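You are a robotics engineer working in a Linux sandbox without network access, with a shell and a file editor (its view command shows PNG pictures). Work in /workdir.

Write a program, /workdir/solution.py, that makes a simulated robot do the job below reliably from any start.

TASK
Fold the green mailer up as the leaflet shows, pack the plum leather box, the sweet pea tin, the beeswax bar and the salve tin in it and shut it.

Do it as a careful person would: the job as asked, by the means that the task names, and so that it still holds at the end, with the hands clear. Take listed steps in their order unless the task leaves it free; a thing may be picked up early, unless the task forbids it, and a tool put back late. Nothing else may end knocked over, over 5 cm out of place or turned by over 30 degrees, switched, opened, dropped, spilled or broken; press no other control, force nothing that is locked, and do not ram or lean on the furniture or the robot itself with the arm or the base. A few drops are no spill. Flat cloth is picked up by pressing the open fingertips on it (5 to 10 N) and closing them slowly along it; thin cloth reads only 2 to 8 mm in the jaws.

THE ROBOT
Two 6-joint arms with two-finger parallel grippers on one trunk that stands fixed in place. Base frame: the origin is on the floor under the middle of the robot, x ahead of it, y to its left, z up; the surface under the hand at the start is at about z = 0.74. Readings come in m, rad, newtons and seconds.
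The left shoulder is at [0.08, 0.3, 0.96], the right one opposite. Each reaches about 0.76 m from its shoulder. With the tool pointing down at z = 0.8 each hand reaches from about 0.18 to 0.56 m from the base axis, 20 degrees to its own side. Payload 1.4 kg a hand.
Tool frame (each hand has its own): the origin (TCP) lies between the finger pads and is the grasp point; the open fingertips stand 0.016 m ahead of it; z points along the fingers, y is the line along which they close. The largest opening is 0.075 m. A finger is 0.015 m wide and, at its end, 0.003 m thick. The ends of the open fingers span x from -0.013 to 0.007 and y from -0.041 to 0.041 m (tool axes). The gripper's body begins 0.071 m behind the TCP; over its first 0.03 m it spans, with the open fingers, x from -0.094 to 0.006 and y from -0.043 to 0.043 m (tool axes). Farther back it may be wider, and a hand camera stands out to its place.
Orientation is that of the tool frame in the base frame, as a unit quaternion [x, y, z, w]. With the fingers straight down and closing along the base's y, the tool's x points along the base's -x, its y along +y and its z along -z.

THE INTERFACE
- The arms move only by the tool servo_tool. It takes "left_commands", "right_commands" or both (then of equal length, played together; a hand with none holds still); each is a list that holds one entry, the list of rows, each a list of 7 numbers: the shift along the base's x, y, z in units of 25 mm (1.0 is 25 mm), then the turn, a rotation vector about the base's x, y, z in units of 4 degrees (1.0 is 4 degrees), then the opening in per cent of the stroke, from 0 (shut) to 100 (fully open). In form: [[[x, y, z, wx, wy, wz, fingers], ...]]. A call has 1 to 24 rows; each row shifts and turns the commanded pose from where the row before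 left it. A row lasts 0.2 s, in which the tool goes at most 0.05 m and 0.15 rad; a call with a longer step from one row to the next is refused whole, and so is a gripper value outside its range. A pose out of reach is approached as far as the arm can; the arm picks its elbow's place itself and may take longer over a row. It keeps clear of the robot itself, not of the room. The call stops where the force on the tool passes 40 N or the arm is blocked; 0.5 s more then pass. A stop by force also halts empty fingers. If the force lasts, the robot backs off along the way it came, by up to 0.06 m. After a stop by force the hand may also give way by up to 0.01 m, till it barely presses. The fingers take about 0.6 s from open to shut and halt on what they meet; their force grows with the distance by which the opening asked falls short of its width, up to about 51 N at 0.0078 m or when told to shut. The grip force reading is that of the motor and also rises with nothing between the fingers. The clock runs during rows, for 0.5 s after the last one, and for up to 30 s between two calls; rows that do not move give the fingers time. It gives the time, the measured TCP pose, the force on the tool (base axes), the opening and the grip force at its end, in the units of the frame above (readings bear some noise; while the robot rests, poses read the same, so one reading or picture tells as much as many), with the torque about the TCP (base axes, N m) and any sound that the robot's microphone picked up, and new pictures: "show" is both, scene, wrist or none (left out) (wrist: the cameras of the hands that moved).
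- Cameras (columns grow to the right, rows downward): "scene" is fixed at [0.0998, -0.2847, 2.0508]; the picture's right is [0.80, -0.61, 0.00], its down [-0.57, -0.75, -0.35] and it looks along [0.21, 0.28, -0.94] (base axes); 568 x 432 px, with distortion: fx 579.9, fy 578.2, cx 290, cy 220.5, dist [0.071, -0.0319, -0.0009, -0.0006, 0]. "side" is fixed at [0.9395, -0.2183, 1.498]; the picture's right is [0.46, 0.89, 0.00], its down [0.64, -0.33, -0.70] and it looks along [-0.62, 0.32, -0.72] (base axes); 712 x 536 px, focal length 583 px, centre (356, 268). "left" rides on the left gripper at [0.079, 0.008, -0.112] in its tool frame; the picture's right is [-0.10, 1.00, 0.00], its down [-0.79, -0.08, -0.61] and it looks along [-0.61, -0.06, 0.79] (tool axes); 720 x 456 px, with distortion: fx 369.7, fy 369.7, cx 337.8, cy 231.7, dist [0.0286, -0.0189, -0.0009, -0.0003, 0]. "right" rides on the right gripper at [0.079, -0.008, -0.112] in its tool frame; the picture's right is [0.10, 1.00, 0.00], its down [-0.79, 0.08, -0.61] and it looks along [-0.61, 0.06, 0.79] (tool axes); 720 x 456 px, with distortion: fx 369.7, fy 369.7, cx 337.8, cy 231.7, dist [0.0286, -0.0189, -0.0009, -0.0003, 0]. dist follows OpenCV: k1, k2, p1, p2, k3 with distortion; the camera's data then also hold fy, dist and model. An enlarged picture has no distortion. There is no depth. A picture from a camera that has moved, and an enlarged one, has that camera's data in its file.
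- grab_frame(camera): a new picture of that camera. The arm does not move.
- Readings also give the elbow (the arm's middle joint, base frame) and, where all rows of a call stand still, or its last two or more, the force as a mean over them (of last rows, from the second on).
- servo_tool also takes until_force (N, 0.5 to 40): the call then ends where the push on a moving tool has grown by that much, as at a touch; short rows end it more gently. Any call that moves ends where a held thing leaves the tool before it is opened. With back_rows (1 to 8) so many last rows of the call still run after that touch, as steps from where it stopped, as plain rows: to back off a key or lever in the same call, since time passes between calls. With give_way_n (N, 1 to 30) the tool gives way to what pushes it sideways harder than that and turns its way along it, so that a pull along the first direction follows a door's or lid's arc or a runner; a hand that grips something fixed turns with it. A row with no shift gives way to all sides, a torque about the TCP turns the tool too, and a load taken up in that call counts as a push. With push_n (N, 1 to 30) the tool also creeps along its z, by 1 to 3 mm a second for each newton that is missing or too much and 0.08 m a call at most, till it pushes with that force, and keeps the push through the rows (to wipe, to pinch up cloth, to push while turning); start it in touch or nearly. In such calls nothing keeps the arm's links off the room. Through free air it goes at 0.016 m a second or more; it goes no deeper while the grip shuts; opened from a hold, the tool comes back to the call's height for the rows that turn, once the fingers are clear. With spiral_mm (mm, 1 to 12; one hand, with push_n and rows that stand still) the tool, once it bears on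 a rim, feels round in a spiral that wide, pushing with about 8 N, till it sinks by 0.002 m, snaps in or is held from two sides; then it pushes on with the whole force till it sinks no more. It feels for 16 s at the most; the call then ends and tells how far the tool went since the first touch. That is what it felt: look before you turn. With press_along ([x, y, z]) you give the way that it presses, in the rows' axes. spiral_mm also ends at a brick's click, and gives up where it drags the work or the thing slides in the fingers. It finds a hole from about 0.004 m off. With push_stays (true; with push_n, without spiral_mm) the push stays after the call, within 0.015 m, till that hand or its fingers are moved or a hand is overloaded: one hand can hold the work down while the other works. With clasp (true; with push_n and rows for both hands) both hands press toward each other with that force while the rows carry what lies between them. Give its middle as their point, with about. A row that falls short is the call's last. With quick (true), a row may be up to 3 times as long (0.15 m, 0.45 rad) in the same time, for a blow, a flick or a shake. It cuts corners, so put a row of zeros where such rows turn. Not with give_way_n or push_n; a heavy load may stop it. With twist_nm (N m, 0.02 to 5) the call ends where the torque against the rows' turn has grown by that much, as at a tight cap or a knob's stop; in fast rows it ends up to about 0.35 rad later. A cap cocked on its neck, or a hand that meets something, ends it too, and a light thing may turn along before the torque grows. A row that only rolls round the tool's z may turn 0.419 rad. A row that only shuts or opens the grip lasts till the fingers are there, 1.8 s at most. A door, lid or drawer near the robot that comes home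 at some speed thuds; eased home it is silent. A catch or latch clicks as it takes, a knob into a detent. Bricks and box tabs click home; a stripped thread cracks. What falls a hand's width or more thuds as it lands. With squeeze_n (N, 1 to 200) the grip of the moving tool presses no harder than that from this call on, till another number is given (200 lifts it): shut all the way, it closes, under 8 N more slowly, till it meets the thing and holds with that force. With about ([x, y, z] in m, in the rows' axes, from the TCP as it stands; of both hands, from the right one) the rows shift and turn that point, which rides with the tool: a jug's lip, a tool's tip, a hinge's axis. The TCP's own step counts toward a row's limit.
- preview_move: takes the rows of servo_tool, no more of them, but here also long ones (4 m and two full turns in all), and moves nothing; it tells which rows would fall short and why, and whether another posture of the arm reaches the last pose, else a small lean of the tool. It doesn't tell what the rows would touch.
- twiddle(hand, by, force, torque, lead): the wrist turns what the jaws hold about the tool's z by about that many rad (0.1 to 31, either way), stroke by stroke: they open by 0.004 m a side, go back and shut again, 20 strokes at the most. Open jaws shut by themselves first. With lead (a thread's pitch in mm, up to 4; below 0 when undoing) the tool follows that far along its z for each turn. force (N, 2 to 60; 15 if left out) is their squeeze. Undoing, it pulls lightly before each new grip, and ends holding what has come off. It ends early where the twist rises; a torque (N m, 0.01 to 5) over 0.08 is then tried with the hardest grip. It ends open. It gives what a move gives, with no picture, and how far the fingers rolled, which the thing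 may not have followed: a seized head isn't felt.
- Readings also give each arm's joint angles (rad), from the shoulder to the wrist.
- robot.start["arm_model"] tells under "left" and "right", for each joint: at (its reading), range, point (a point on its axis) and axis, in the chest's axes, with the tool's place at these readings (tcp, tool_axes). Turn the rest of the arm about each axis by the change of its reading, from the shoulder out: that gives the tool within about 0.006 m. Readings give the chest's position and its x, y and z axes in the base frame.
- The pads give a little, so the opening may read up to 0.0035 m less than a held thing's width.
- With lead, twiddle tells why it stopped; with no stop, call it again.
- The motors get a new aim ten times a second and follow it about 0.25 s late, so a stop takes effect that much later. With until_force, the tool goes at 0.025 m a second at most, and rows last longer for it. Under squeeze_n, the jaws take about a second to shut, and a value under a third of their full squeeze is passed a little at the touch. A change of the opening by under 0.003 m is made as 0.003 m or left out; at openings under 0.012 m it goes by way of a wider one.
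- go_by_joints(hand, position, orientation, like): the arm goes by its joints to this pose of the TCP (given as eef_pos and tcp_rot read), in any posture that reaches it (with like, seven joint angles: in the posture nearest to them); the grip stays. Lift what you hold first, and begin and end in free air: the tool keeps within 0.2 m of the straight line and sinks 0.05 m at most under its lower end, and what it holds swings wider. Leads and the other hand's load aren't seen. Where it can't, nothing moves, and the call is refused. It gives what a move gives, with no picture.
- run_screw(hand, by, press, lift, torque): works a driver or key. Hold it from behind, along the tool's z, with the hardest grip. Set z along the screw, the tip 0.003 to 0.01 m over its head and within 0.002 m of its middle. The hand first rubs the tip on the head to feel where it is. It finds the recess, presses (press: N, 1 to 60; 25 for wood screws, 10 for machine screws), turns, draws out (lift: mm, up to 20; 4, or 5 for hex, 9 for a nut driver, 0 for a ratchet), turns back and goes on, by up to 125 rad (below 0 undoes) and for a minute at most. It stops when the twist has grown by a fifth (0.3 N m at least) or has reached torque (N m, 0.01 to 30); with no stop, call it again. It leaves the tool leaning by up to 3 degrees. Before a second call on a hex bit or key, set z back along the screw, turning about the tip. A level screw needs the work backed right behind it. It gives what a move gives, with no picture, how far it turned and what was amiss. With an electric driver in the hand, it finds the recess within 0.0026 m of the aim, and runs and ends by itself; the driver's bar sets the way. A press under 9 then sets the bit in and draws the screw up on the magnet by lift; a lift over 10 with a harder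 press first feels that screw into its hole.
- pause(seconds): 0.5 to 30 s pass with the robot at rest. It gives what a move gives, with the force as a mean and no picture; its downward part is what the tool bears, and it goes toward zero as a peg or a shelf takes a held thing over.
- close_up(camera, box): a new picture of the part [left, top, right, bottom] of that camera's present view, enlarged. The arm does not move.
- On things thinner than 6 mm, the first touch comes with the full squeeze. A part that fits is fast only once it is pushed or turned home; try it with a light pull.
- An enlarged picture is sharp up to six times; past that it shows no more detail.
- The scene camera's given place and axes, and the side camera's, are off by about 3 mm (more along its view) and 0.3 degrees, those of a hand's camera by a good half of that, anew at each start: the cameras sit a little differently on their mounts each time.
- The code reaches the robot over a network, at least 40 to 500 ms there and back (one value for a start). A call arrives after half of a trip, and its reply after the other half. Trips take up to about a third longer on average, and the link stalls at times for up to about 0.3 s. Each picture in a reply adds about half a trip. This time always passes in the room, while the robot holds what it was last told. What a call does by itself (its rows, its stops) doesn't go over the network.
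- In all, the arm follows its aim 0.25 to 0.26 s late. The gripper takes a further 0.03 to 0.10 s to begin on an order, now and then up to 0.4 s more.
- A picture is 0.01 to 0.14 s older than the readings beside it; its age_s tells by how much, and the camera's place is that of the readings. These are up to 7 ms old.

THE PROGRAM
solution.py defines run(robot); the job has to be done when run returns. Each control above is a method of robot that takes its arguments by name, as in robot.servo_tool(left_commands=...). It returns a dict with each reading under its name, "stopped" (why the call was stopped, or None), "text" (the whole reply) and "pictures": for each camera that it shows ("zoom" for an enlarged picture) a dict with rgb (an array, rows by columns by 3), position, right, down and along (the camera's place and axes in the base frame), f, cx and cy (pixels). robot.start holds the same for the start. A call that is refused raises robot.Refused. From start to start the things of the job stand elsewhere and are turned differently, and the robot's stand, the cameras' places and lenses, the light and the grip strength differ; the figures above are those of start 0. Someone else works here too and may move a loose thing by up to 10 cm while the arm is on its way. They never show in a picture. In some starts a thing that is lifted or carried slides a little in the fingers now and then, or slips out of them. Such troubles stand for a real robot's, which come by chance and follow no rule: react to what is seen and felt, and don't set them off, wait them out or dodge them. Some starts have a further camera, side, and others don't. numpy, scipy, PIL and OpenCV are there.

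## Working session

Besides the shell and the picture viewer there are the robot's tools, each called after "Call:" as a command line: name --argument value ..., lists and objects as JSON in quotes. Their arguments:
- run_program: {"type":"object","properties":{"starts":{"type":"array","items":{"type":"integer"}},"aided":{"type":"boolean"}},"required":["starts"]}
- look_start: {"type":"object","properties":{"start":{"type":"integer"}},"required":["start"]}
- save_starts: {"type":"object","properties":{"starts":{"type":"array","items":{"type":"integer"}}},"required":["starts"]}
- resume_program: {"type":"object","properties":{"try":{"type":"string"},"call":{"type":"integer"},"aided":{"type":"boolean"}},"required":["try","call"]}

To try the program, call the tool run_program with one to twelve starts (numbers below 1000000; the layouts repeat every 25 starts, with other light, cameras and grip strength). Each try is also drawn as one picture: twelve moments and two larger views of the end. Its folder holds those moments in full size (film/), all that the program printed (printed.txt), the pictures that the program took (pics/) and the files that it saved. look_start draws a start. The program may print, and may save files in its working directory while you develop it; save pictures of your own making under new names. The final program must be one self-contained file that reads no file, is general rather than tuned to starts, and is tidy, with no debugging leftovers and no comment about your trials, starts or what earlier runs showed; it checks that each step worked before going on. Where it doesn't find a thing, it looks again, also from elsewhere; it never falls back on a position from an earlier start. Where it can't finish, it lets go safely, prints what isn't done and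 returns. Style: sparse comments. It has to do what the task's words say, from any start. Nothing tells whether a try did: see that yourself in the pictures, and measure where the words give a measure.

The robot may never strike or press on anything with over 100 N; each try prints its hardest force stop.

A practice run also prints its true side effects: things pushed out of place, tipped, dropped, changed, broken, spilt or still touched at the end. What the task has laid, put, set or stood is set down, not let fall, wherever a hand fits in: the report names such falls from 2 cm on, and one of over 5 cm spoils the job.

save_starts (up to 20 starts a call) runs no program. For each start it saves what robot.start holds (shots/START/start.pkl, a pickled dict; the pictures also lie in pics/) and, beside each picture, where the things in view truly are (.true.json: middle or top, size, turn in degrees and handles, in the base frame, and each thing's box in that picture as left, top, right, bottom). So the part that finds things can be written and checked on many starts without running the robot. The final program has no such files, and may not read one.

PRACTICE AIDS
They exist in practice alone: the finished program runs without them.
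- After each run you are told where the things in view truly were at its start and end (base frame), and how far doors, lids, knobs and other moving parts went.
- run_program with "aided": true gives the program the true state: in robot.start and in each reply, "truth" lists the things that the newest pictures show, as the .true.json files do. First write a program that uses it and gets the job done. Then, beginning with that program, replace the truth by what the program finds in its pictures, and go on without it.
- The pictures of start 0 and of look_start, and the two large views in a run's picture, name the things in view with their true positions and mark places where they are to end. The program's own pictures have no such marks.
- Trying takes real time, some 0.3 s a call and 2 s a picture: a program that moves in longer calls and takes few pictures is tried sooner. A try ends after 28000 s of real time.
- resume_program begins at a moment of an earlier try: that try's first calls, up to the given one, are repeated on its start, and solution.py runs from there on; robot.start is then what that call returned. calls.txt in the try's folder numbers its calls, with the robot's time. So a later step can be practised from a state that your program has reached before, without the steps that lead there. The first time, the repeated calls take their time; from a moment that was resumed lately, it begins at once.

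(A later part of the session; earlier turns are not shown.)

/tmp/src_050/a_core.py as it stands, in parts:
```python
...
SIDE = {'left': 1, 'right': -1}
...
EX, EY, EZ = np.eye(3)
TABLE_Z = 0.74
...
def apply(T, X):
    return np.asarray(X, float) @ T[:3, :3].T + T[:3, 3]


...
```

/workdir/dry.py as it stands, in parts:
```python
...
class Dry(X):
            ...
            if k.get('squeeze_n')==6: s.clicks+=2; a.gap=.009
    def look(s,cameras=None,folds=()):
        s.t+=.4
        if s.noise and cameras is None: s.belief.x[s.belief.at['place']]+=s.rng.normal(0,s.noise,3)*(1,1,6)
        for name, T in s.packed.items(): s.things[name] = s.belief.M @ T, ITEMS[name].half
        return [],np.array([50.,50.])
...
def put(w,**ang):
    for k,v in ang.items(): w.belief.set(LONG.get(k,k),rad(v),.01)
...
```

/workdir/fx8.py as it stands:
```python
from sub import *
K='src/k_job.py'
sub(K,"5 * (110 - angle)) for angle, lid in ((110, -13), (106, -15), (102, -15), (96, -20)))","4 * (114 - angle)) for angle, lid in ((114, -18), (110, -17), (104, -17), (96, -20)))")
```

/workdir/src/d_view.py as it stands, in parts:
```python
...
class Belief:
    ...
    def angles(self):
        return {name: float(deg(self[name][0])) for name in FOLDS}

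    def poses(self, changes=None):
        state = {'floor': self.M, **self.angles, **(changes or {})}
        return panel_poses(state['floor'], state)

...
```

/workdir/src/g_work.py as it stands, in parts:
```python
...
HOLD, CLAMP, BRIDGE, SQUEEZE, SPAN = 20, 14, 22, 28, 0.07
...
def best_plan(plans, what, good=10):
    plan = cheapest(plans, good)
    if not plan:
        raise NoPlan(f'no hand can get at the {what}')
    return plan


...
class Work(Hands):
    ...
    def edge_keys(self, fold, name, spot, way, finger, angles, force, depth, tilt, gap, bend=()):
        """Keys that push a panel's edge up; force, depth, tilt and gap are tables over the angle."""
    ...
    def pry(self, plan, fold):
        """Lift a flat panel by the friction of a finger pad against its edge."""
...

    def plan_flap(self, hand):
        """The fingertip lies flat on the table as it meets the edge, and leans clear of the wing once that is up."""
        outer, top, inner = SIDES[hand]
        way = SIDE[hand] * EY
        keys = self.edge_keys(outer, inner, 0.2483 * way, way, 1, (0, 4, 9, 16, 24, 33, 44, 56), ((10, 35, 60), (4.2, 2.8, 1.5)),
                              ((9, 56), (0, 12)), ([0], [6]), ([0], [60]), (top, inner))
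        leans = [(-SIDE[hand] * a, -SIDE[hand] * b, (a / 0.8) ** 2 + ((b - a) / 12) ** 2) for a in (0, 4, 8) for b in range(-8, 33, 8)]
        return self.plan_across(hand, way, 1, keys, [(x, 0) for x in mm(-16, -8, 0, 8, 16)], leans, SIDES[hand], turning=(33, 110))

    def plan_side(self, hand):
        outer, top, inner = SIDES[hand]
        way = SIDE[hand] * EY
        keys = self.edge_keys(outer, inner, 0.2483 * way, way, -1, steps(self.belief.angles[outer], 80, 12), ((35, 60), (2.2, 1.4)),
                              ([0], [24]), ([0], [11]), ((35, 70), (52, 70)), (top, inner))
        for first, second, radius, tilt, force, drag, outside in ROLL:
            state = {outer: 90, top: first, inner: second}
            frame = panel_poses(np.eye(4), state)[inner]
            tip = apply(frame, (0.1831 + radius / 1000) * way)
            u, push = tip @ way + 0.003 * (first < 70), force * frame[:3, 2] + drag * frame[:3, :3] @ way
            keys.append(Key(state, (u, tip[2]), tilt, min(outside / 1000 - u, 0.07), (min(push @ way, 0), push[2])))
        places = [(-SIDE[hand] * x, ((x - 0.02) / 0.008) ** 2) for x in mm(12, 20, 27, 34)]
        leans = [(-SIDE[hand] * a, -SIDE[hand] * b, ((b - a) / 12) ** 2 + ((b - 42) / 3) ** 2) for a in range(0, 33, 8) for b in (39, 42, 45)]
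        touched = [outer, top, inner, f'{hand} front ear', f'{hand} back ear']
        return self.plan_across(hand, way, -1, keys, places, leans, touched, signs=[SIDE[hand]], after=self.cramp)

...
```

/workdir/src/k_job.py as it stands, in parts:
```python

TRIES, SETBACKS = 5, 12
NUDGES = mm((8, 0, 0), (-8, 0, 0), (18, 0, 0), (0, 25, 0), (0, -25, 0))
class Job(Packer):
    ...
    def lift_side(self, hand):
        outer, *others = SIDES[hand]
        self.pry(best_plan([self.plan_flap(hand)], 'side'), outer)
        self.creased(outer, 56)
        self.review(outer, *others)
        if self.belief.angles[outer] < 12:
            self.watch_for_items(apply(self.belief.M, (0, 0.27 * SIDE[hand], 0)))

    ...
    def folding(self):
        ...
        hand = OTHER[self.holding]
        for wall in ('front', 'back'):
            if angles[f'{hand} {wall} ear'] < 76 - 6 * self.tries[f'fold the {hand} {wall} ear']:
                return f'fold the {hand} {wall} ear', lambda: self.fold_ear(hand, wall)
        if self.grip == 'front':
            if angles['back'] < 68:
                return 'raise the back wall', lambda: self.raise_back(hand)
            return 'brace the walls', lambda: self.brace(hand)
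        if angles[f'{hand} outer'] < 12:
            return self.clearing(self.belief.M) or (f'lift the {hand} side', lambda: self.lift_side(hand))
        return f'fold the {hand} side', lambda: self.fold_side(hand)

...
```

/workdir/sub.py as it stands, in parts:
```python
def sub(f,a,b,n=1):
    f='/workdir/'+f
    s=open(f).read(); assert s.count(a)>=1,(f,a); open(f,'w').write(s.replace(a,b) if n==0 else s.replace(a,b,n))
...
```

```bash
cd /workdir; sed -n 1,426p src/g_work.py
```

```text
def facing(z, x):
    z = unit(z)
    x = unit(x - z * (z @ x))
    return np.c_[x, np.cross(z, x), z]


def by_tip(R, point, tip=TIP):
    return pose(R, point - R @ tip)


def palm_down(T):
    """The poses lowered till the palm rests on a side wall."""
    return shifted(T, np.multiply.outer(TABLE_Z + 0.075 - T[..., 2, :] @ (*PALM, 1), EZ))


def crease(fold, angle, rest):
    """About the torque that holds a crease at this angle."""
    return PANELS[fold].length * (0.75 + angle / 400) * min((angle - rest) / (12 + 0.8 * max(rest, 0)), 1)


def rest_after(angle):
    return 0.58 * (angle - 12)


DIRECTIONS = np.array([unit(d) for d in product((-1, -0.4, 0, 0.4, 1), repeat=3) if max(map(abs, d)) == 1])
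HOLD, CLAMP, BRIDGE, SQUEEZE, SPAN = 20, 14, 22, 28, 0.07
ROUTES = ((0.02, 12), (0.008, 150), (0.002, 150))
# Rolling a side: angles of its two top creases, the fingertip's place on the inner wall, tilt, push, drag, the outer finger's place.
ROLL = ((23, 9, 36, 11, 2, 0.5, 200), (30, 9, 26, 11, 3, 1, 200), (55, 9, 24, 11, 3.6, 0.5, 200), (80, 10, 24, 12, 4.3, 0.5, 200),
        (95, 18, 24, 12, 4.6, 1, 132), (93, 42, 29, 9, 4.3, 2, 126), (92, 62, 38, 4, 3.5, 2, 118), (90, 77, 46, 0, 3, 2, 115),
        (90, 84, 49, 0, 1, 1, 114))
SIDES = {hand: [f'{hand} {name}' for name in ('outer', 'top', 'inner')] for hand in HANDS}
HOLDING = np.array([rot(EZ, rad(turn)) @ DOWN @ rot(EY, rad(lean)) for turn in range(0, 360, 30) for lean in (-12, 0, 12, 24)])
PARKED = {hand: Aim(pose(facing(-EZ, np.array([-0.5, s, 0])), (0.31, 0.3 * s, 0.93)), 0.04) for hand, s in SIDE.items()}


class Plan:
    """A stroke of one hand from a free entry on, with the pose in which the other hand holds the mailer down."""

    def __init__(self, cost, hand, entry, path, hold=None):
        self.cost, self.hand, self.entry, self.path, self.hold = cost, hand, entry, path, hold


class Key:
    """A moment of a stroke across a crease. The fingertip's place and its push are given outward and up."""

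    def __init__(self, state, tip, tilt, gap, push):
        self.state, self.tip, self.tilt, self.gap, self.push = state, np.array(tip), tilt, gap, push


def dearer(plan, by):
    if plan:
        plan.cost += by
    return plan


def cheapest(plans, good=10):
    """The first plan that is good enough, else the best, else None."""
    found = []
    for plan in filter(None, plans):
        found.append(plan)
        if plan.cost < good:
            break
    return min(found, key=lambda plan: plan.cost, default=None)


def best_plan(plans, what, good=10):
    plan = cheapest(plans, good)
    if not plan:
        raise NoPlan(f'no hand can get at the {what}')
    return plan


class Hands(Sight):
    """Travel through free space, and holding the mailer.

    The holding hand either presses it down, or has a grip: on an 'ear', the 'front', both 'ears', a 'side' or the 'back'."""

    holding, grip, way_out = None, None, None

    def fences(self):
        """Boxes round the leaflet and the neighbouring workplace; an item that lies there shows that they end sooner."""
        for T, _ in self.things.values():
            x, y, _ = T[:3, 3] - self.home
            if x > 0.3 and abs(y) > 0.12:
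                self.bounds[int(y > 0)] = min(self.bounds[int(y > 0)], abs(y) - 0.06)
            self.bounds[2] = max(self.bounds[2], 0.075 - y)
            self.bounds[3] = max(self.bounds[3], (0.055 - y) * (x > 0.16))
        right, left, far, near = self.bounds
        leaflet = pose(rot(EY, rad(27)), self.home + 0.335 * EX) @ pose(p=(0.1, (left - right) / 2, 0.1))
        neighbours = [(pose(p=self.home + (x + 0.4, -0.2 - y, 0)), np.array([0.4, 0.2, height]))
                      for x, y, height in ((-0.3, far, 0.15), (0.19, near, 0.045), (0.28, near, 0.11))]
        return [(leaflet, np.array([0.1, (left + right) / 2, 0.26])), *neighbours]

    def space(self, changes=None, without=()):
        panels = {name: T for name, T in self.belief.poses(changes).items() if name not in without}
        return Space(self.belief, panels, self.fences() + [box for name, box in self.things.items() if name not in without], self.cargo)

    def grips(self, hand):
        return self.holding == hand and self.grip is not None

    def hold(self, hand, way_out, grip=None):
        self.let_go()
        self.holding, self.way_out, self.grip = hand, way_out, grip

    def room(self, hand, changes=None, without=(), alone=False):
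        """The space of a working hand, beside the other one where that grips a wall or is to be parked."""
        other, space = OTHER[hand], self.space(changes, without)
        aim = self.arms[other].aim if self.grips(other) else PARKED[other] if alone else None
        return space.beside(other, aim.T, aim.gap, aim.push) if aim else space

    def way(self, hand, start, goal, space):
        """Aims along a clear way. The jaws change their opening on the way, or else travel with the smaller one."""
        wide, small = (choice((start, goal), key=lambda aim: aim.gap) for choice in (max, min))
        choices = [{start.gap, goal.gap}]
        if wide.gap > small.gap and all(space.cost(hand, wide.T[None], gap)[0] < 30 for gap in steps(small.gap, wide.gap, 0.01)[:-1]):
            choices.append({small.gap})
        for ask, gaps in product(ROUTES, choices):
            poses = route(hand, start.T, goal.T, gaps, space, *ask)
            if poses:
                near = sum(space.cost(hand, np.array(poses), max(gaps), extra) > 30 for extra in (0.022, 0.04, 0.06))
                pace = 0.45 + 0.3 * np.max([np.pad(near, 2)[k:k + len(poses)] for k in (1, 2, 3)], 0)
                first, last = (gap if gap in gaps else small.gap for gap in (start.gap, goal.gap))
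                way = [Aim(T, last if k > len(poses) // 3 else first, rows=pace[k]) for k, T in enumerate(poses)]
                return [Aim(start.T, first, rows=3)] * int(first != start.gap) + way + [Aim(goal.T, goal.gap, rows=0.01 if last == goal.gap else 3)]

    def ways(self, goals):
        """Clear ways for the hands, taken in the order given, or None."""
        now, ways, alone = {hand: arm.aim for hand, arm in self.arms.items()}, {}, self.space()
        for hand, goal in goals.items():
            other = now[OTHER[hand]]
            space = alone.beside(OTHER[hand], other.T, other.gap, other.push)
            if space.cost(hand, goal.T[None], goal.gap)[0] > alone.cost(hand, goal.T[None], goal.gap)[0] + TIGHT:
                return None
            ways[hand], now[hand] = self.way(hand, now[hand], goal, space), goal
            if not ways[hand]:
                return None
        return ways

    def together(self, ways):
        balls = []
        for hand, way in ways.items():
            at = spread(self.arms[hand].aim, way, 0.045, 0.135)[1]
            balls.append(body(hand, self.belief.joints(hand, np.array([at(t).T for t in np.arange(1, 20) / 20])), STROKE, COARSE))
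        return apart(*balls).min() > ARM_MARGIN

    def arrange(self, goals, last=False):
        """Bring the hands to these aims through free space."""
        goals = {hand: goal for hand, goal in goals.items()
                 if max(*distance(self.arms[hand].aim.T, goal.T), abs(self.arms[hand].aim.gap - goal.gap)) > 1e-4}
        if not goals:
            return
        if self.holding in goals:
            self.let_go()
        ways = self.ways(goals) or len(goals) > 1 and self.ways(dict(reversed(goals.items())))
        if not ways:
            if last:
                raise Failure('there is no clear way for the hands')
            self.arrange({hand: Aim(PARKED[hand].T, 0) if hand in self.cargo else PARKED[hand]
                          for hand in HANDS if hand in goals or not self.grips(hand)}, True)
            return self.arrange(goals, True)
        for batch in [ways] if len(ways) > 1 and self.together(ways) else [dict([way]) for way in ways.items()]:
            self.move(batch, 0.045, 0.135, **({'carrying': True} if self.cargo else {'squeeze_n': 200}))
            astray = [hand for hand in batch if np.any(np.greater(distance(self.arms[hand].T, self.arms[hand].aim.T), (0.025, rad(9))))]
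            for hand in astray:
                self.realign(hand)
            if astray:
                raise Stopped('a hand has not got to its place')

    def alone(self, hand, goal):
        """Bring a hand to this aim, and the other out of its way unless it has a grip."""
        other = OTHER[hand]
        self.arrange({hand: goal} if self.grips(other) else {other: PARKED[other], hand: goal})

    def way_off(self, hand, T, gap, space):
        """The nearest free pose to which a hand gets straight from where it touches."""
        lengths = np.arange(0.007, 0.08, 0.007)
        poses = pose(p=DIRECTIONS[:, None] * lengths[:, None]) @ T
        pierced = space.pierced(hand, np.concatenate([[[T]] * len(poses), poses], 1), gap)
        best = np.argsort(space.cost(hand, poses[:, 1], gap, 0.009) + 1e4 * pierced[:, 3])[:36]
        poses = poses[best]
        cost = space.cost(hand, poses.reshape(-1, 4, 4), gap, 0.009).reshape(poses.shape[:2]) + 1e4 * pierced[best]
        tips = space.room((poses[..., :3, :] @ (*TIP, 1)).reshape(-1, 3), 0.018).reshape(cost.shape)
        cost += 0.2 * (1000 * np.maximum(0.018 - tips, 0)) ** 2
        total = np.cumsum(cost, 1) / 4 + 6 * cost + 400 * lengths + 3 * (poses[:, -1:, :3, 3] - T[:3, 3]) @ T[:3, 2] / lengths[-1]
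        return poses[:, 2:].reshape(-1, 4, 4)[total[:, 2:].argmin()]

    def holder(self, hand, names, spaces, points, pushes):
        """The best pose in which an open hand holds the mailer down against these pushes, its lack of room and its drawbacks."""
        M, poses = self.belief.M, self.belief.poses()
        grid = np.array([(x, y, CARD) for x in np.arange(-0.05, 0.26, 0.025) for y in np.arange(-0.224, 0.23, 0.032)])
        T = M @ by_tip(HOLDING[None], grid[:, None]).reshape(-1, 4, 4)
        if self.holding == hand:
            T = np.r_[T, [self.arms[hand].aim.T]]
        for jaw in (1, -1):
            tips = T[:, :3] @ (0, jaw * SPAN / 2, TIP[2], 1)
            T = T[np.min([PANELS[name].beyond(apply(inv(poses[name]), tips)[:, :2]) for name in names], 0) < -0.009]
        twist = np.abs(np.cross(T[:, None, :3, 3] - points, pushes)[..., 2]).max(1)
        wish = (twist / 0.12) ** 2 + (deg(np.arccos(-T[:, 2, 2])) / 8) ** 2 + 4 * np.any(T != self.arms[hand].aim.T, (1, 2))
        strokes = np.stack([pose(p=0.03 * EZ) @ T] + [T] * len(spaces), 1)
        best, worst = choose(hand, strokes, [Station(spaces[0], SPAN)] + [Station(space, SPAN, -HOLD * EZ) for space in spaces], wish)
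        return T[best], worst, wish[best]

    def held(self, cost, hand, entry, path, states, supports=('floor',)):
        """The plan for a stroke through these states with a hold by the other hand, or None."""
        if self.grips(OTHER[hand]):
            return Plan(cost, hand, entry, path)
        spaces = [self.space(state).beside(hand, aim.T, aim.gap, aim.push) for state, aim in zip(states, path)]
        points, pushes = np.array([apply(aim.T, TIP) for aim in path]), np.array([aim.push for aim in path])
        hold, tight, drawback = self.holder(OTHER[hand], supports, spaces, points, pushes)
        log('   plan', hand, round(cost), round(tight), round(drawback, 1), (apply(inv(self.belief.M), hold[:3, 3]) * 1000).round())
        return Plan(cost + tight + drawback, hand, entry, path, hold) if tight < TIGHT else None

    def begin(self, plan):
        """Go to the plan's entry, hold the mailer down, look from close by and move the plan to where the mailer is seen."""
        other, before = OTHER[plan.hand], self.belief.M
        if plan.hold is None:
            self.alone(plan.hand, plan.entry)
        elif self.holding == other and np.all(plan.hold == self.arms[other].aim.T):
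            self.arrange({plan.hand: plan.entry})
        else:
            self.arrange({plan.hand: plan.entry, other: Aim(shifted(plan.hold, 0.03 * EZ), SPAN)})
        if plan.hold is not None and self.holding != other:
            self.arrange({other: Aim(shifted(plan.hold, 0.03 * EZ), SPAN)})
            self.move({other: [Aim(shifted(plan.hold, 0.009 * EZ))]}, 0.012)
            self.touch({other: [Aim(plan.hold), Aim(plan.hold, SPAN, -2 * EZ, 3), Aim(plan.hold, SPAN, -HOLD * EZ)]})
            self.hold(other, 0.03 * EZ)
        self.glance(plan.hand)
        shift, turn = distance(self.belief.M, before)
        if shift > 0.012 or turn > rad(5):
            raise Failure('the mailer has moved')
        change = self.belief.M @ inv(before)
        return [Aim(change @ aim.T, aim.gap, change[:3, :3] @ aim.push) for aim in plan.path]

    def touch(self, paths):
        """A slow move into contact; a force stop at the first touch is no harm."""
        try:
            self.move(paths, 0.003)
        except Stopped:
            self.move(paths, 0.002)

    def let_go(self):
        hand = self.holding
        if hand:
            T, self.holding, self.grip = self.arms[hand].aim.T, None, None
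            if self.arms[hand].aim.gap < 0.005:
                self.move({hand: [Aim(T, push=-EZ / 2)]})
                self.arms[hand].contact = TIP
                self.move({hand: [Aim(T, min(self.arms[hand].gap + 0.024, STROKE))]})
                self.move({hand: [Aim(shifted(T, self.way_out))]}, 0.018)
            else:
                self.move({hand: [Aim(T, push=-2 * EZ), Aim(shifted(T, 0.005 * EZ), rows=1.5), Aim(shifted(T, self.way_out))]}, 0.02)
            self.arms[hand].contact = TIP

    def slide(self, goal):
        """Drag the mailer to this pose by the wall that is gripped, if the hand can."""
        hand, M = self.holding, self.belief.M
        places = [between(M, goal, share) for share in steps(0, 1, 0.25)]
        path = np.array([place @ inv(M) @ self.arms[hand].aim.T for place in places])
        costs = [self.room(hand, {'floor': place}, PANELS, True).cost(hand, T[None], 0.01, push=-CLAMP * EZ)[0] for place, T in zip(places, path)]
        log('   slide', hand, np.round(costs))
        if max(costs) < costs[0] + TIGHT:
            self.arrange({OTHER[hand]: PARKED[OTHER[hand]]})
            self.move({hand: [Aim(T, 0, -1.5 * EZ) for T in path]}, 0.012, 0.06)
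            self.move({hand: [Aim(path[-1], 0, -CLAMP * EZ, 3)]})
            self.way_out = goal[:3, :3] @ M[:3, :3].T @ self.way_out
            self.belief.put(goal, 0.006)
            self.look()

    def creased(self, fold, angle):
        self.belief.set(fold, max(self.belief[fold][0], rad(rest_after(angle))), rad(4 + angle / 25))


class Work(Hands):
    """The strokes that fold the card."""

    def edge_keys(self, fold, name, spot, way, finger, angles, force, depth, tilt, gap, bend=()):
        """Keys that push a panel's edge up; force, depth, tilt and gap are tables over the angle."""
        keys, start, sunk = [], angles[0], None
        for angle in angles:
            state = {fold: angle, **{other: max(self.belief.angles[other], min(0.8 * (angle - start), most)) for other, most in zip(bend, (24, 11))}}
            edge = apply(panel_poses(np.eye(4), {**self.belief.angles, **state})[name], spot)
            u, z, sunk = edge @ way, edge[2], min(edge[2], 0.015) if sunk is None else sunk
            push, deep, lean, wide = (np.interp(angle, *table) for table in (force, depth, tilt, gap))
            need = crease(fold, angle, start)
            lift = max((need - push * z) / max(u - PANELS[fold].point @ way, 0.01), -0.3 * push)
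            deep, lean = max(deep / 1000, sunk), rad(lean)
            u += (finger < 0) * (0.003 + 0.107 * deep) - deep * np.sin(lean)
            keys.append(Key(state, (u, max(z - deep * np.cos(lean), 0)), deg(lean), wide / 1000, (-push, lift)))
        return keys

    def plan_across(self, hand, way, finger, keys, places, leans, touched, supports=('floor',), signs=(1, -1), after=None, turning=(50, 140)):
        """The best stroke through the keys by the outer (1) or the inner (-1) finger.

        Places along the crease and pairs of first and last sideways leans come with what each costs."""
        M, first = self.belief.M, keys[0]
        out, along = M[:3, :3] @ way, M[:3, :3] @ np.cross(EZ, way)
        keys = [Key(first.state, first.tip + offset, first.tilt, first.gap, (0, 0)) for offset in ((0.011, 0.035), (0.011, 0))] + keys
        shares = np.interp([max(key.state.values()) + sum(key.state.values()) for key in keys], turning, (0, 1))
        strokes, wish = [], []
        for (place, dislike), sign, (start, end, strain) in product(places, signs, leans):
            strokes.append([])
            wish.append(dislike + strain)
            for key, share in zip(keys, shares):
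                lean = start + share * (end - start)
                R = rot(along, rad(key.tilt)) @ rot(out, rad(lean)) @ facing(-EZ, sign * along)
                tip = TIP + (0.006 * np.clip(-sign * lean / 4, -1, 1) * (1 - share), finger * sign * key.gap / 2, 0)
                strokes[-1].append(by_tip(R, M[:3, 3] + key.tip[0] * out + place * along + key.tip[1] * EZ, tip))
        pushes = [key.push[0] * out + key.push[1] * EZ for key in keys]
        stations = [Station(self.room(hand, key.state, touched * (k > 1)), key.gap, push) for k, (key, push) in enumerate(zip(keys, pushes))]
        wish = np.array(wish) + (after(hand, np.array(strokes)[:, -1]) if after else 0)
        best, worst = choose(hand, np.array(strokes), stations, wish)
        log('   across', hand, round(worst), round(wish[best], 1), str(list(product(places, signs, leans))[best]).replace('np.float64', ''))
        if worst < TIGHT:
            entry, *path = (Aim(T, key.gap, push) for T, key, push in zip(strokes[best], keys, pushes))
            return self.held(worst + wish[best], hand, entry, path, [key.state for key in keys[1:]], supports)

    def meet(self, plan):
        """Set a finger against the edge; returns the rest of the stroke, moved to where the edge was felt."""
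        hand, (beside, edge, *arc) = plan.hand, self.begin(plan)
        out = unit(beside.T[:3, 3] - edge.T[:3, 3])
        down = -2 * EZ * (apply(beside.T, TIP)[2] < TABLE_Z + 0.006)
        self.move({hand: [Aim(shifted(beside.T, 0.008 * EZ))]}, 0.012)
        self.settle([hand], 0.004)
        self.touch({hand: [Aim(beside.T, push=down)]})
        if not down.any():
            return [edge, *arc]
        self.move({hand: [Aim(edge.T, push=0.75 * down), Aim(edge.T, push=edge.push + down / 2)]}, 0.005)
        miss = self.arms[hand].T[:3, 3] - edge.T[:3, 3]
        log('   miss', (miss @ self.belief.M[:3, :3] * 1000).round(1))
        if abs(miss @ out) < 0.011:
            return [Aim(shifted(aim.T, miss), aim.gap, aim.push) for aim in arc]

    def leave(self, hand, out):
        T = self.arms[hand].aim.T
        self.move({hand: [Aim(shifted(T, d * out + h * EZ)) for d, h in ((0.003, 0), (0.014, 0.012), (0.014, 0.03))]}, 0.015)

    def plan_pry(self, hand, wall):
        ear, way = f'{hand} {wall} ear', SIDE[hand] * EY
        keys = self.edge_keys(ear, ear, 0.1666 * way, way, 1, steps(0, 44, 9), ((0, 44), (5, 4.4)), ([0], [0]), ([0], [5]), ([0], [50]))
        places = [(SIDE[hand] * PANELS[wall].axis[1] * x, 0) for x in mm(88, 96, 104)]
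        return self.plan_across(hand, way, 1, keys, places, [(a, a, (a / 1.8) ** 2) for a in range(-12, 13, 4)], [ear], ('floor', wall))

    def pry(self, plan, fold):
        """Lift a flat panel by the friction of a finger pad against its edge."""
        arc = self.meet(plan)
        if arc:
            self.belief.loosen(fold, rad(15))
            self.move({plan.hand: arc}, 0.009)
            self.report()
        self.leave(plan.hand, SIDE[plan.hand] * self.belief.M[:3, 1])

    def plan_grip(self, hand):
        """A grip on the front wall, from its present slant to upright."""
        M, s, now = self.belief.M, SIDE[hand], self.belief.angles['front']
        axis, strokes, wish = (PANELS['front'].point, EY), [], []
        for y, lean, steeper in product((45, 60, 75), (8, 16, 24), (0, 5, 10)):
            upright = by_tip(rot(EX, -s * rad(lean)) @ facing(-EZ, s * EY), mm(-66.5, s * y, 41))
            arc = [hinge(*axis, rad(a - 90)) @ upright for a in np.linspace(max(now, min(now + 25 + 0.8 * steeper, 62 + steeper)), 87, 4)]
            first = by_tip(arc[0][:3, :3], apply(hinge(*axis, rad(now - 90)) @ upright, TIP))
            strokes.append(M @ [shifted(first, -0.05 * first[:3, 2]), first, *arc])
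            wish.append(((y - 60) / 10) ** 2 + ((lean - 16) / 5) ** 2 + (steeper / 2.5) ** 2)
        stations = [Station(self.room(hand, None, without, True), 0.04) for without in ([], ['front'])]
        stations += [Station(self.space({'front': a}, ['front']), 0, -CLAMP * EZ * (a > 86)) for a in np.linspace(max(now, 65), 87, 4)]
        best, worst = choose(hand, np.array(strokes), stations, wish)
        log('   grip', hand, round(worst), best)
        if worst < TIGHT:
            entry, first, *arc = strokes[best]
            return Plan(worst, hand, Aim(entry, 0.04), [Aim(first, 0.04)] + [Aim(T, 0, -3 * EZ) for T in arc])

    def grip_front(self, plan):
        """Grip the front wall and stand it upright; this hand then holds the mailer."""
        hand, (first, shut, *arc) = plan.hand, self.begin(plan)
        self.move({hand: [Aim(shifted(first.T, -0.03 * first.T[:3, 2]))]}, 0.012)
        self.settle([hand], 0.004)
        self.move({hand: [first]}, 0.012)
        self.move({hand: [Aim(first.T, 0.018), Aim(shut.T, 0, -EZ, 3)]}, rest=2, squeeze_n=40)
        self.let_go()
        self.arrange({OTHER[hand]: PARKED[OTHER[hand]]}, True)
        self.move({hand: arc + [Aim(arc[-1].T, 0, -CLAMP * EZ)]}, 0.008, 0.06)
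        self.hold(hand, -0.045 * arc[-1].T[:3, 2], 'front')
        self.belief.set('front', rad(87), rad(3))

    def plan_bridge(self, hand):
        """The open fingers' slanted edges laid across both ears of one side, which holds the front and the back upright."""
        s, ear, now = SIDE[hand], f'{hand} back ear', self.belief.angles['back']
        angles, ears, gap = steps(now, max(now + 1, 89.5), 10), [ear, f'{hand} front ear'], 0.067
        frames = [self.belief.poses({'back': a})[ear] for a in angles]
        options, strokes = list(product((36, 40, 45, 50), (-0.01, 0, 0.012), (-10, 0, 10))), []
        for lean, along, turn in options:
            R = self.belief.M[:3, :3] @ rot(EZ, rad(turn)) @ rot(EX, -s * rad(lean)) @ facing(-EZ, -s * EY)
            bar = SLANT + along * unit((-88, 0, -73)) + EY * np.sign(R[:, 1] @ self.belief.M[:3, 0]) * (gap / 2 + 0.0025)
            path = [by_tip(R, apply(frame, mm(129.5, s * 134, 1.4)), bar) for frame in frames]
            strokes.append([shifted(path[0], 0.03 * EZ), *path])
        pushes = [-crease('back', a, now - 3) / 0.029 * frame[:3, 0] for a, frame in zip(angles, frames)]
        stations = [Station(self.room(hand), gap)] + [Station(self.room(hand, {'back': a}, ears), gap, push) for a, push in zip(angles, pushes)]
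        stations[-1].push = -BRIDGE * EZ
        best, worst = choose(hand, np.array(strokes), stations, [((lean - 41) / 4) ** 2 + (along / 0.008) ** 2 + (turn / 4) ** 2 for lean, along, turn in options])
        log('   bridge', hand, round(worst), options[best])
        if worst < TIGHT:
            entry, *path = strokes[best]
            return Plan(worst, hand, Aim(entry, gap), [Aim(T, gap, push) for T, push in zip(path, pushes)])

    def bridge(self, plan):
        hand, path = plan.hand, self.begin(plan)
        self.arms[hand].contact = SLANT
        self.move({hand: [Aim(shifted(path[0].T, 0.008 * EZ))]}, 0.012)
        self.settle([hand], 0.004)
        self.belief.loosen('back', rad(15))
        self.move({hand: path + [Aim(path[-1].T, push=-BRIDGE * EZ, rows=3)]}, 0.006)
        self.report()
        self.hold(hand, 0.03 * EZ, 'ears')
        self.belief.set('front', rad(87), rad(2))
        self.belief.set('back', rad(88), rad(2))

    def draw_walls(self, front, back):
        """Turn the front and the back inward by these angles, with the jaws that bridge their ears."""
        aim, M, swing = self.arms[self.holding].aim, self.belief.M, (front - back) / 2
        roll = 0.86 * swing + 2.3 * (self.belief.angles['back'] > 91)
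        T = shifted(hinge(apply(aim.T, SLANT), M[:3, 1], -rad(roll)) @ aim.T, 0.0012 * swing * M[:3, 0])
        self.move({self.holding: [Aim(T, np.clip(aim.gap - 0.0011 * (front + back), 0.054, STROKE), aim.push, 3)]})
        for wall, angle in (('front', front), ('back', back)):
            self.belief.set(wall, self.belief[wall][0] + rad(0.8 * angle), rad(2))
```

```bash
cd /workdir; for s in 205 210 213 200 201; do echo == $s; awk '/^STEP.*lift the/{f=1;n=0} /^STEP/&&!/lift the/{f=0} f' runs/050_start$s/log.txt | grep -v CHECK | sed -E 's/ ?[LR](be|fe):[-0-9?()]+//g; s/ ?(back|front):[-0-9?()]+//g' | grep -E "STEP|miss|force|MID|across|F\[" | cut -c1-150 | head -36; done
```

```text
== 205
STEP 13 lift the right side 1 place [ 0.408 -0.004  9.007] left ears
   across right 2 4.0 (((-0.016), 0), -1, (0, 24, 4.0))
189 338s r [-19, -231, 36] e[-3, -1, -2] F[6, 0, -2] g60  
191 340s r [-19, -230, 8] e[-3, -1, -3] F[1, 0, 1] g60  
192 341s r [-19, -230, 10] e[-3, -1, -1] F[-1, -1, -4] g60  
193 343s r [-17, -230, 1] e[-1, 0, -2] F[1, 0, 6] g59  
194 344s r [-16, -220, 2] e[0, -2, -1] F[2, -6, 5] g60  
   miss [-0.2 -1.5 -1.3]
195 349s r [-18, -111, 118] e[-2, 7, -1] F[-4, -4, -1] g60  
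   MID 196 349s dM [-1.7, 0.1] 0.2  Ltop:1? Lwing:1 Rwing:-1
      force right [ 0.4  0.2 -0.3] ff [ 0.   1.7 -0.5]
197 351s r [-17, -131, 150] e[0, 1, 0] F[0, 1, -2] g60  
STEP 14 lift the right side 2 place [ 0.407 -0.004  8.889] left ears
   across right 2 4.0 (((-0.016), 0), -1, (0, 24, 4.0))
206 360s r [-19, -229, 37] e[-3, 0, -1] F[-6, 0, 0] g60  
208 362s r [-18, -230, 10] e[-1, -1, -1] F[0, 1, 2] g60  
209 363s r [-18, -231, 2] e[-2, -2, -1] F[0, 1, 5] g59  
210 365s r [-18, -226, 2] e[-2, -8, -2] F[3, -6, 5] g60  
   miss [-2.  -7.7 -1.6]
211 369s r [-20, -118, 118] e[-2, 6, -2] F[-6, -3, -1] g60  
   MID 212 369s dM [-1.2, 0.3] 0.4  Ltop:1? Lwing:1 Rinner:-1 Rtop:2 Rwing:-1
      force right [-0.   0.2  0.5] ff [-0.   1.7 -0.5]
213 371s r [-19, -136, 148] e[-1, 2, -1] F[-1, 0, -3] g60  
STEP 15 lift the right side 3 place [ 0.407 -0.004  8.82 ] left ears
   across right 3 7.1 (((-0.016), 0), -1, (0, 32, 7.111111111111111))
222 380s r [-18, -228, 36] e[-2, -1, -3] F[-6, 1, 1] g60  
224 382s r [-18, -228, 10] e[-2, -1, -2] F[1, 1, 2] g60  
225 383s r [-18, -228, 2] e[-2, -1, -2] F[0, 0, 3] g59  
226 385s r [-18, -221, 2] e[-2, -5, -3] F[2, -6, 4] g60  
   miss [-2.3 -5.3 -2.7]
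227 389s r [-21, -122, 112] e[-2, -1, -3] F[-2, -3, -1] g60  
   MID 228 389s dM [-1.1, -0.2] 0.4 tilt1 Louter:1(-1) Ltop:1? Lwing:1 Rinner:11(6) Router:32(1) Rtop:60(8) Rwing:-1
      force right [-0.1  1.6  0.4] ff [-0.   1.7 -0.5]
229 391s r [-18, -137, 145] e[0, -1, 0] F[-1, 0, -3] g60  
STEP 17 lift the left side 1 place [ 0.407 -0.004  8.558] right side
   across left 0 7.1 (((0.016), 0), 1, (0, -32, 7.111111111111111))
== 210
STEP 14 lift the left side 1 place [ 0.395 -0.072 -0.511] right ears
   across left 1 7.1 (((0.016), 0), 1, (0, -32, 7.111111111111111))
227 427s l [-16, 229, 37] e[0, 0, -2] F[0, 1, -3] g60  
229 429s l [-18, 230, 8] e[-2, 1, -3] F[0, 0, 2] g60  
230 431s l [-20, 230, 2] e[-4, 1, -2] F[-1, 0, 6] g60  
231 432s l [-19, 220, 2] e[-2, 2, -1] F[-5, 6, 3] g61  
   miss [-2.5  1.7 -1.3]
232 437s l [-18, 117, 119] e[1, -1, -1] F[-3, 6, 0] g60  
   MID 233 437s dM [0.9, -3.2] -0.5  Linner:13(1) Ltop:52(2) Lwing:1 lid:1 tuck:1?
      force left [-0.3 -1.3  0.4] ff [-0.  -1.7 -0.5]
234 439s l [-16, 132, 151] e[2, -1, 1] F[-1, 0, -3] g60  
STEP 16 lift the right side 1 place [ 0.395 -0.073 -0.763] left side
   across right 2 4.0 (((-0.016), 0), -1, (0, 24, 4.0))
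262 484s r [-49, -226, 65] e[-33, 3, 27] F[-4, 2, 0] g61  
263 486s r [-17, -230, 36] e[-1, 0, -2] F[-3, 0, 1] g61  
265 488s r [-17, -229, 11] e[-1, 0, 0] F[0, 0, 3] g61  
266 490s r [-18, -230, 2] e[-2, 0, -1] F[-1, -1, 3] g61  
267 492s r [-17, -220, 2] e[-1, -2, -1] F[3, -4, 2] g61  
   miss [-1.1 -1.9 -0.7]
268 496s r [-16, -110, 121] e[1, 8, 1] F[-4, -3, -1] g61  
   MID 269 496s dM [0.8, -2.4] -0.1  Linner:90 Louter:90 Ltop:91 Lwing:1 lid:1? tuck:1?
      force right [-0.2  0.   0.4] ff [ 0.   1.7 -0.5]
270 498s r [-18, -129, 151] e[-1, 3, 1] F[-1, 0, -2] g61  
STEP 17 lift the right side 2 place [ 0.395 -0.073 -0.894] left side
   across right 1 4.0 (((-0.016), 0), -1, (0, 24, 4.0))
279 508s r [-16, -228, 37] e[0, 1, -1] F[1, 0, 1] g61  
281 510s r [-18, -228, 10] e[-2, 1, -1] F[0, 0, 2] g61  
282 511s r [-18, -228, 2] e[-2, 1, -1] F[2, 1, 6] g61  
283 513s r [-17, -220, 3] e[-1, -2, 0] F[1, -4, 2] g61  
   miss [-0.9 -2.  -0.5]
284 518s r [-17, -110, 122] e[0, 8, 2] F[-4, -2, -1] g61  
   MID 285 518s dM [1.6, -1.1] 0.1  Linner:90 Louter:90 Ltop:91 Lwing:1 Rtop:-0(2) Rwing:1 lid:1? tuck:1?
      force right [ 0.3  0.4 -0.5] ff [ 0.   1.7 -0.5]
286 520s r [-15, -130, 153] e[2, 2, 3] F[-1, 0, -3] g61  
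STEP 18 lift the right side 3 place [ 0.396 -0.073 -0.827] left side
   across right 2 4.0 (((-0.016), 0), -1, (0, 24, 4.0))
== 213
STEP 16 lift the left side 1 place [ 0.399 -0.048  2.688] right ears
   across left 1 7.1 (((0.016), 0), 1, (0, -32, 7.111111111111111))
213 395s l [-16, 229, 38] e[0, 0, 0] F[1, 0, -2] g60  
215 397s l [-18, 229, 10] e[-2, 0, -1] F[0, 0, 1] g60  
216 398s l [-17, 229, 2] e[-1, 0, -1] F[0, 0, 6] g60  
217 400s l [-18, 224, 2] e[-2, 5, -2] F[-5, 8, 3] g60  
   miss [-2.4  5.2 -1.6]
218 405s l [-18, 119, 119] e[0, -3, -1] F[-4, 4, 1] g60  
   MID 219 405s dM [-2.0, 0.6] 0.3  Linner:13(-1) Louter:38(0) Ltop:54(2) Rinner:-0?(-3) Rtop:0?(3) Rwing:4
      force left [-0.  -1.3 -0.1] ff [-0.  -1.7 -0.5]
220 407s l [-18, 134, 150] e[1, -2, 1] F[0, 0, -2] g60  
STEP 18 lift the right side 1 place [ 0.4   -0.049  2.484] left side
   across right 2 7.1 (((-0.016), 0), -1, (0, 32, 7.111111111111111))
248 452s r [-49, -214, 65] e[-33, 14, 27] F[-5, 0, 1] g61  
249 454s r [-17, -230, 37] e[-1, -1, -1] F[-4, 1, 0] g61  
251 456s r [-18, -230, 10] e[-2, -1, -1] F[0, 0, 2] g61  
252 458s r [-17, -230, 3] e[-1, -1, 0] F[1, 1, 7] g60  
253 460s r [-17, -224, 2] e[-1, -6, -1] F[3, -7, 4] g61  
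   miss [-0.6 -6.  -0.6]
254 464s r [-18, -115, 121] e[-1, 7, 0] F[-3, -2, -1] g61  
   MID 255 464s dM [-2.2, 0.0] -0.4  Linner:90 Louter:90 Ltop:91 Rinner:-0(-2) Rtop:0(3) Rwing:6
      force right [ 0.2 -0.1 -0.1] ff [-0.   1.7 -0.5]
256 467s r [-17, -135, 152] e[-1, 1, 1] F[-1, 0, -3] g61  
STEP 19 lift the right side 2 place [ 0.4   -0.049  2.372] left side
   across right 3 7.1 (((-0.016), 0), -1, (0, 32, 7.111111111111111))
265 476s r [-15, -229, 37] e[1, -1, -1] F[-5, 1, 0] g61  
267 478s r [-18, -230, 10] e[-2, -1, -1] F[1, 1, 2] g61  
268 480s r [-20, -230, 3] e[-4, -1, -1] F[2, 0, 6] g60  
269 482s r [-19, -228, 2] e[-3, -9, -1] F[2, -7, 6] g61  
   miss [-3.  -9.5 -0.9]
270 486s r [-22, -127, 118] e[-3, -1, -2] F[-4, -5, 0] g61  
   MID 271 486s dM [-2.1, 0.7] -0.2  Linner:90 Louter:90 Ltop:91 Rinner:14(-3) Router:33(-1) Rtop:52(4) Rwing:6
      force right [ 0.4  1.6 -0.6] ff [ 0.   1.7 -0.5]
272 488s r [-19, -141, 151] e[0, -1, 1] F[-1, 1, -2] g61  
STEP 20 lift the right side 3 place [ 0.4   -0.048  2.278] left side
   across right 20 7.1 (((-0.016), 0), -1, (0, 32, 7.111111111111111))
== 200
STEP 17 lift the left side 1 place [0.397 0.089 2.064] right ears
   across left 2 4.0 (((0.016), 0), 1, (0, -24, 4.0))
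238 477s l [-35, 230, 56] e[-19, 1, 18] F[-4, 0, 0] g60  
239 479s l [-19, 228, 38] e[-3, -1, 0] F[-5, 0, 1] g60  
241 481s l [-19, 227, 11] e[-3, -2, 0] F[0, 1, 2] g60  
242 483s l [-18, 228, 2] e[-2, -1, -1] F[1, 0, 7] g60  
243 484s l [-18, 222, 2] e[-2, 4, -1] F[2, 6, 2] g61  
   miss [-1.7  4.1 -1.1]
244 489s l [-20, 118, 119] e[-2, -3, -1] F[-4, 3, 0] g60  
   MID 245 489s dM [2.1, 0.5] -0.1  Linner:14(-1) Louter:38(-1) Ltop:54(3) Rwing:1
      force left [-0.1 -1.2 -0. ] ff [-0.  -1.7 -0.5]
246 492s l [-18, 136, 150] e[0, 1, 0] F[0, -1, -3] g60  
STEP 19 lift the right side 1 place [0.397 0.089 2.369] left side
   across right 1 4.0 (((-0.016), 0), -1, (0, 24, 4.0))
275 541s r [-57, -226, 78] e[-41, 3, 40] F[-5, -1, 0] g61  
276 543s r [-15, -229, 37] e[1, 0, -1] F[-4, 0, 1] g61  
278 546s r [-16, -230, 10] e[0, -1, -2] F[0, 0, 2] g61  
279 548s r [-17, -230, 2] e[-1, -1, -1] F[2, 0, 7] g61  
280 549s r [-17, -218, 2] e[-1, 0, -1] F[-5, -6, 3] g61  
   miss [-1.1  0.3 -1.1]
281 554s r [-17, -113, 121] e[0, 4, 1] F[-4, -4, 0] g61  
   MID 282 554s dM [1.8, 1.4] -0.2  Linner:91 Louter:90 Ltop:89 Rinner:13(0) Rtop:47(1) Rwing:1
      force right [ 0.1  1.4 -0.6] ff [-0.   1.7 -0.5]
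283 556s r [-16, -129, 153] e[0, 2, 3] F[-1, 0, -3] g61  
== 201
STEP 15 lift the right side 1 place [ 0.396  0.01  -1.145] left ears
   across right 2 4.0 (((-0.016), 0), -1, (0, 24, 4.0))
221 423s r [-19, -229, 36] e[-3, 1, -2] F[0, 0, -3] g60  
223 425s r [-20, -228, 9] e[-4, 1, -2] F[0, -1, 2] g60  
224 426s r [-18, -228, 11] e[-2, 1, 0] F[0, 0, -2] g60  
225 428s r [-16, -228, 3] e[0, 2, 0] F[0, 1, 7] g60  
226 429s r [-16, -219, 3] e[0, 0, 0] F[-4, -6, 3] g61  
   miss [-0.3 -0.2 -0. ]
227 434s r [-16, -113, 122] e[0, 4, 1] F[-4, -4, 0] g60  
   MID 228 434s dM [2.1, -2.9] 0.3  Linner:1? Ltop:1?(3) Lwing:1 Rinner:13(1) Router:44(-0) Rtop:47(1)
      force right [-0.1  1.3 -0.3] ff [ 0.   1.7 -0.5]
229 436s r [-17, -129, 151] e[-1, 2, 0] F[0, 1, -3] g60  
STEP 17 lift the left side 1 place [ 0.396  0.01  -1.172] right side
   across left 2 4.0 (((0.016), 0), 1, (0, -24, 4.0))
258 479s l [-42, 230, 62] e[-26, 2, 24] F[-5, 1, 0] g60  
259 481s l [-16, 232, 35] e[1, 3, -3] F[-5, 0, 1] g60  
261 483s l [-16, 232, 8] e[0, 3, -3] F[1, -1, 2] g60  
262 484s l [-18, 230, 8] e[-2, 1, -3] F[6, 0, -1] g60  
263 485s l [-16, 228, 12] e[0, -1, 0] F[4, 1, -1] g60  
264 487s l [-17, 228, 2] e[-1, -1, -1] F[2, 0, 7] g60  
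265 488s l [-17, 218, 3] e[-1, 0, 0] F[-2, 6, 3] g61  
   miss [-0.8 -0.1 -0.5]
266 493s l [-17, 116, 118] e[0, -1, -2] F[-4, 3, -1] g60  
   MID 267 493s dM [2.2, -3.0] 0.1  Linner:15(1) Louter:43(-1) Ltop:46(3) Rinner:90 Router:90 Rtop:91
      force left [-0.2 -1.4  0.6] ff [ 0.  -1.7 -0.5]
268 495s l [-14, 131, 151] e[3, 1, 1] F[0, 0, -3] g60  
```

```bash
cd /workdir; python3 - <<'E'
from sub import *
sub('src/g_work.py','''    def plan_flap(self, hand):
        """The fingertip lies''','''    def flap_height(self, hand):
        return apply(self.belief.poses()[f'{hand} inner'], FLAP_END * SIDE[hand] * EY)[2] - TABLE_Z

    def plan_flap(self, hand, force):
        """The fingertip lies''')
sub('src/g_work.py','''self.edge_keys(outer, inner, 0.2483 * way, way, 1, (0, 4, 9, 16, 24, 33, 44, 56), ((10, 35, 60), (4.2, 2.8, 1.5)),''','''self.edge_keys(outer, inner, FLAP_END * way, way, 1, (0, 4, 9, 16, 24, 33, 44, 56), ((4, 16, 35, 60), (force, 4, 2.8, 1.5)),''')
sub('src/g_work.py','self.edge_keys(outer, inner, 0.2483 * way, way, -1,','self.edge_keys(outer, inner, FLAP_END * way, way, -1,')
sub('src/g_work.py','HOLD, CLAMP, BRIDGE, SQUEEZE, SPAN = 20, 14, 22, 28, 0.07\n','HOLD, CLAMP, BRIDGE, SQUEEZE, SPAN = 20, 14, 22, 28, 0.07\nFLAP_END, LIFTED = 0.2483, 0.028\n')
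sub('src/k_job.py','''self.pry(best_plan([self.plan_flap(hand)], 'side'), outer)''','''self.pry(best_plan([self.plan_flap(hand, min(4 + self.tries[f'lift the {hand} side'], 7.5))], 'side'), outer)''')
sub('src/k_job.py','''        if self.belief.angles[outer] < 12:
            self.watch''','''        if self.flap_height(hand) < LIFTED:
            self.watch''')
sub('src/k_job.py','''        if angles[f'{hand} outer'] < 12:''','''        if self.flap_height(hand) < LIFTED:''')
sub('src/k_job.py','TRIES, SETBACKS = 5, 12','TRIES, SETBACKS = 6, 16')
sub('dry.py','''    def look(s,cameras=None,folds=()):
        s.t+=.4
''','''    def look(s,cameras=None,folds=(),guesses=()):
        s.t+=.4
        if guesses: put(s,lid=91,tuck=90)
''')
E
grep -n "plan_flap\|0.2483" src/*.py; export OMP_NUM_THREADS=1; (time python3 dry.py "[0,1]" 0 0.001) > dry_a.txt 2>&1 & (time python3 dry.py "[4,8]" 1 0.001) > dry_b.txt 2>&1; wait; cat dry_a.txt; grep -E "shut|backstop|True|None|!!|real" dry_b.txt | cut -c1-200
```

```text
src/g_work.py:29:FLAP_END, LIFTED = 0.2483, 0.028
src/g_work.py:431:    def plan_flap(self, hand, force):
src/k_job.py:199:        self.pry(best_plan([self.plan_flap(hand, min(4 + self.tries[f'lift the {hand} side'], 7.5))], 'side'), outer)
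0 None t=562 cpu=36 ['pack item 3 of 4', 'pack item 4 of 4']
1 None t=543 cpu=40 ['move the salve tin aside']

real	1m17.314s
user	1m15.539s
sys	0m1.079s
STEP shut the lid 493 [0.409 0.003 1.17 ] cpu 33
   backstop left 0 (60, 50, 1)
   backstop right 0 (60, 50, 1)
   shut left 15 0 (-20, 30, 10, 1) [72, 72, 65, 57, 56, 58, 52, 45, 45, 48, 52, 62, 70, 70]
   shut left 25 0 (-20, 20, 10, 1) [73, 73, 65, 55, 56, 58, 52, 45, 45, 48, 52, 62, 70, 70]
   shut left 35 0 (-20, 10, 10, 1) [73, 73, 66, 54, 55, 58, 52, 45, 45, 48, 52, 62, 70, 70]
4 None t=542 cpu=34 ['pack item 4 of 4']
STEP shut the lid 523 [0.409 0.003 1.17 ] cpu 65
   backstop left 0 (60, 50, 1)
   backstop right 0 (60, 50, 1)
   shut left 15 0 (-20, 30, 10, 1) [72, 72, 65, 57, 56, 58, 52, 45, 45, 48, 52, 62, 70, 70]
   shut left 25 0 (-20, 20, 10, 1) [73, 73, 65, 55, 56, 58, 52, 45, 45, 48, 52, 62, 70, 70]
   shut left 35 0 (-20, 10, 10, 1) [73, 73, 66, 54, 55, 58, 52, 45, 45, 48, 52, 62, 70, 70]
8 None t=572 cpu=34 ['move the beeswax bar aside']
real	1m10.549s
```

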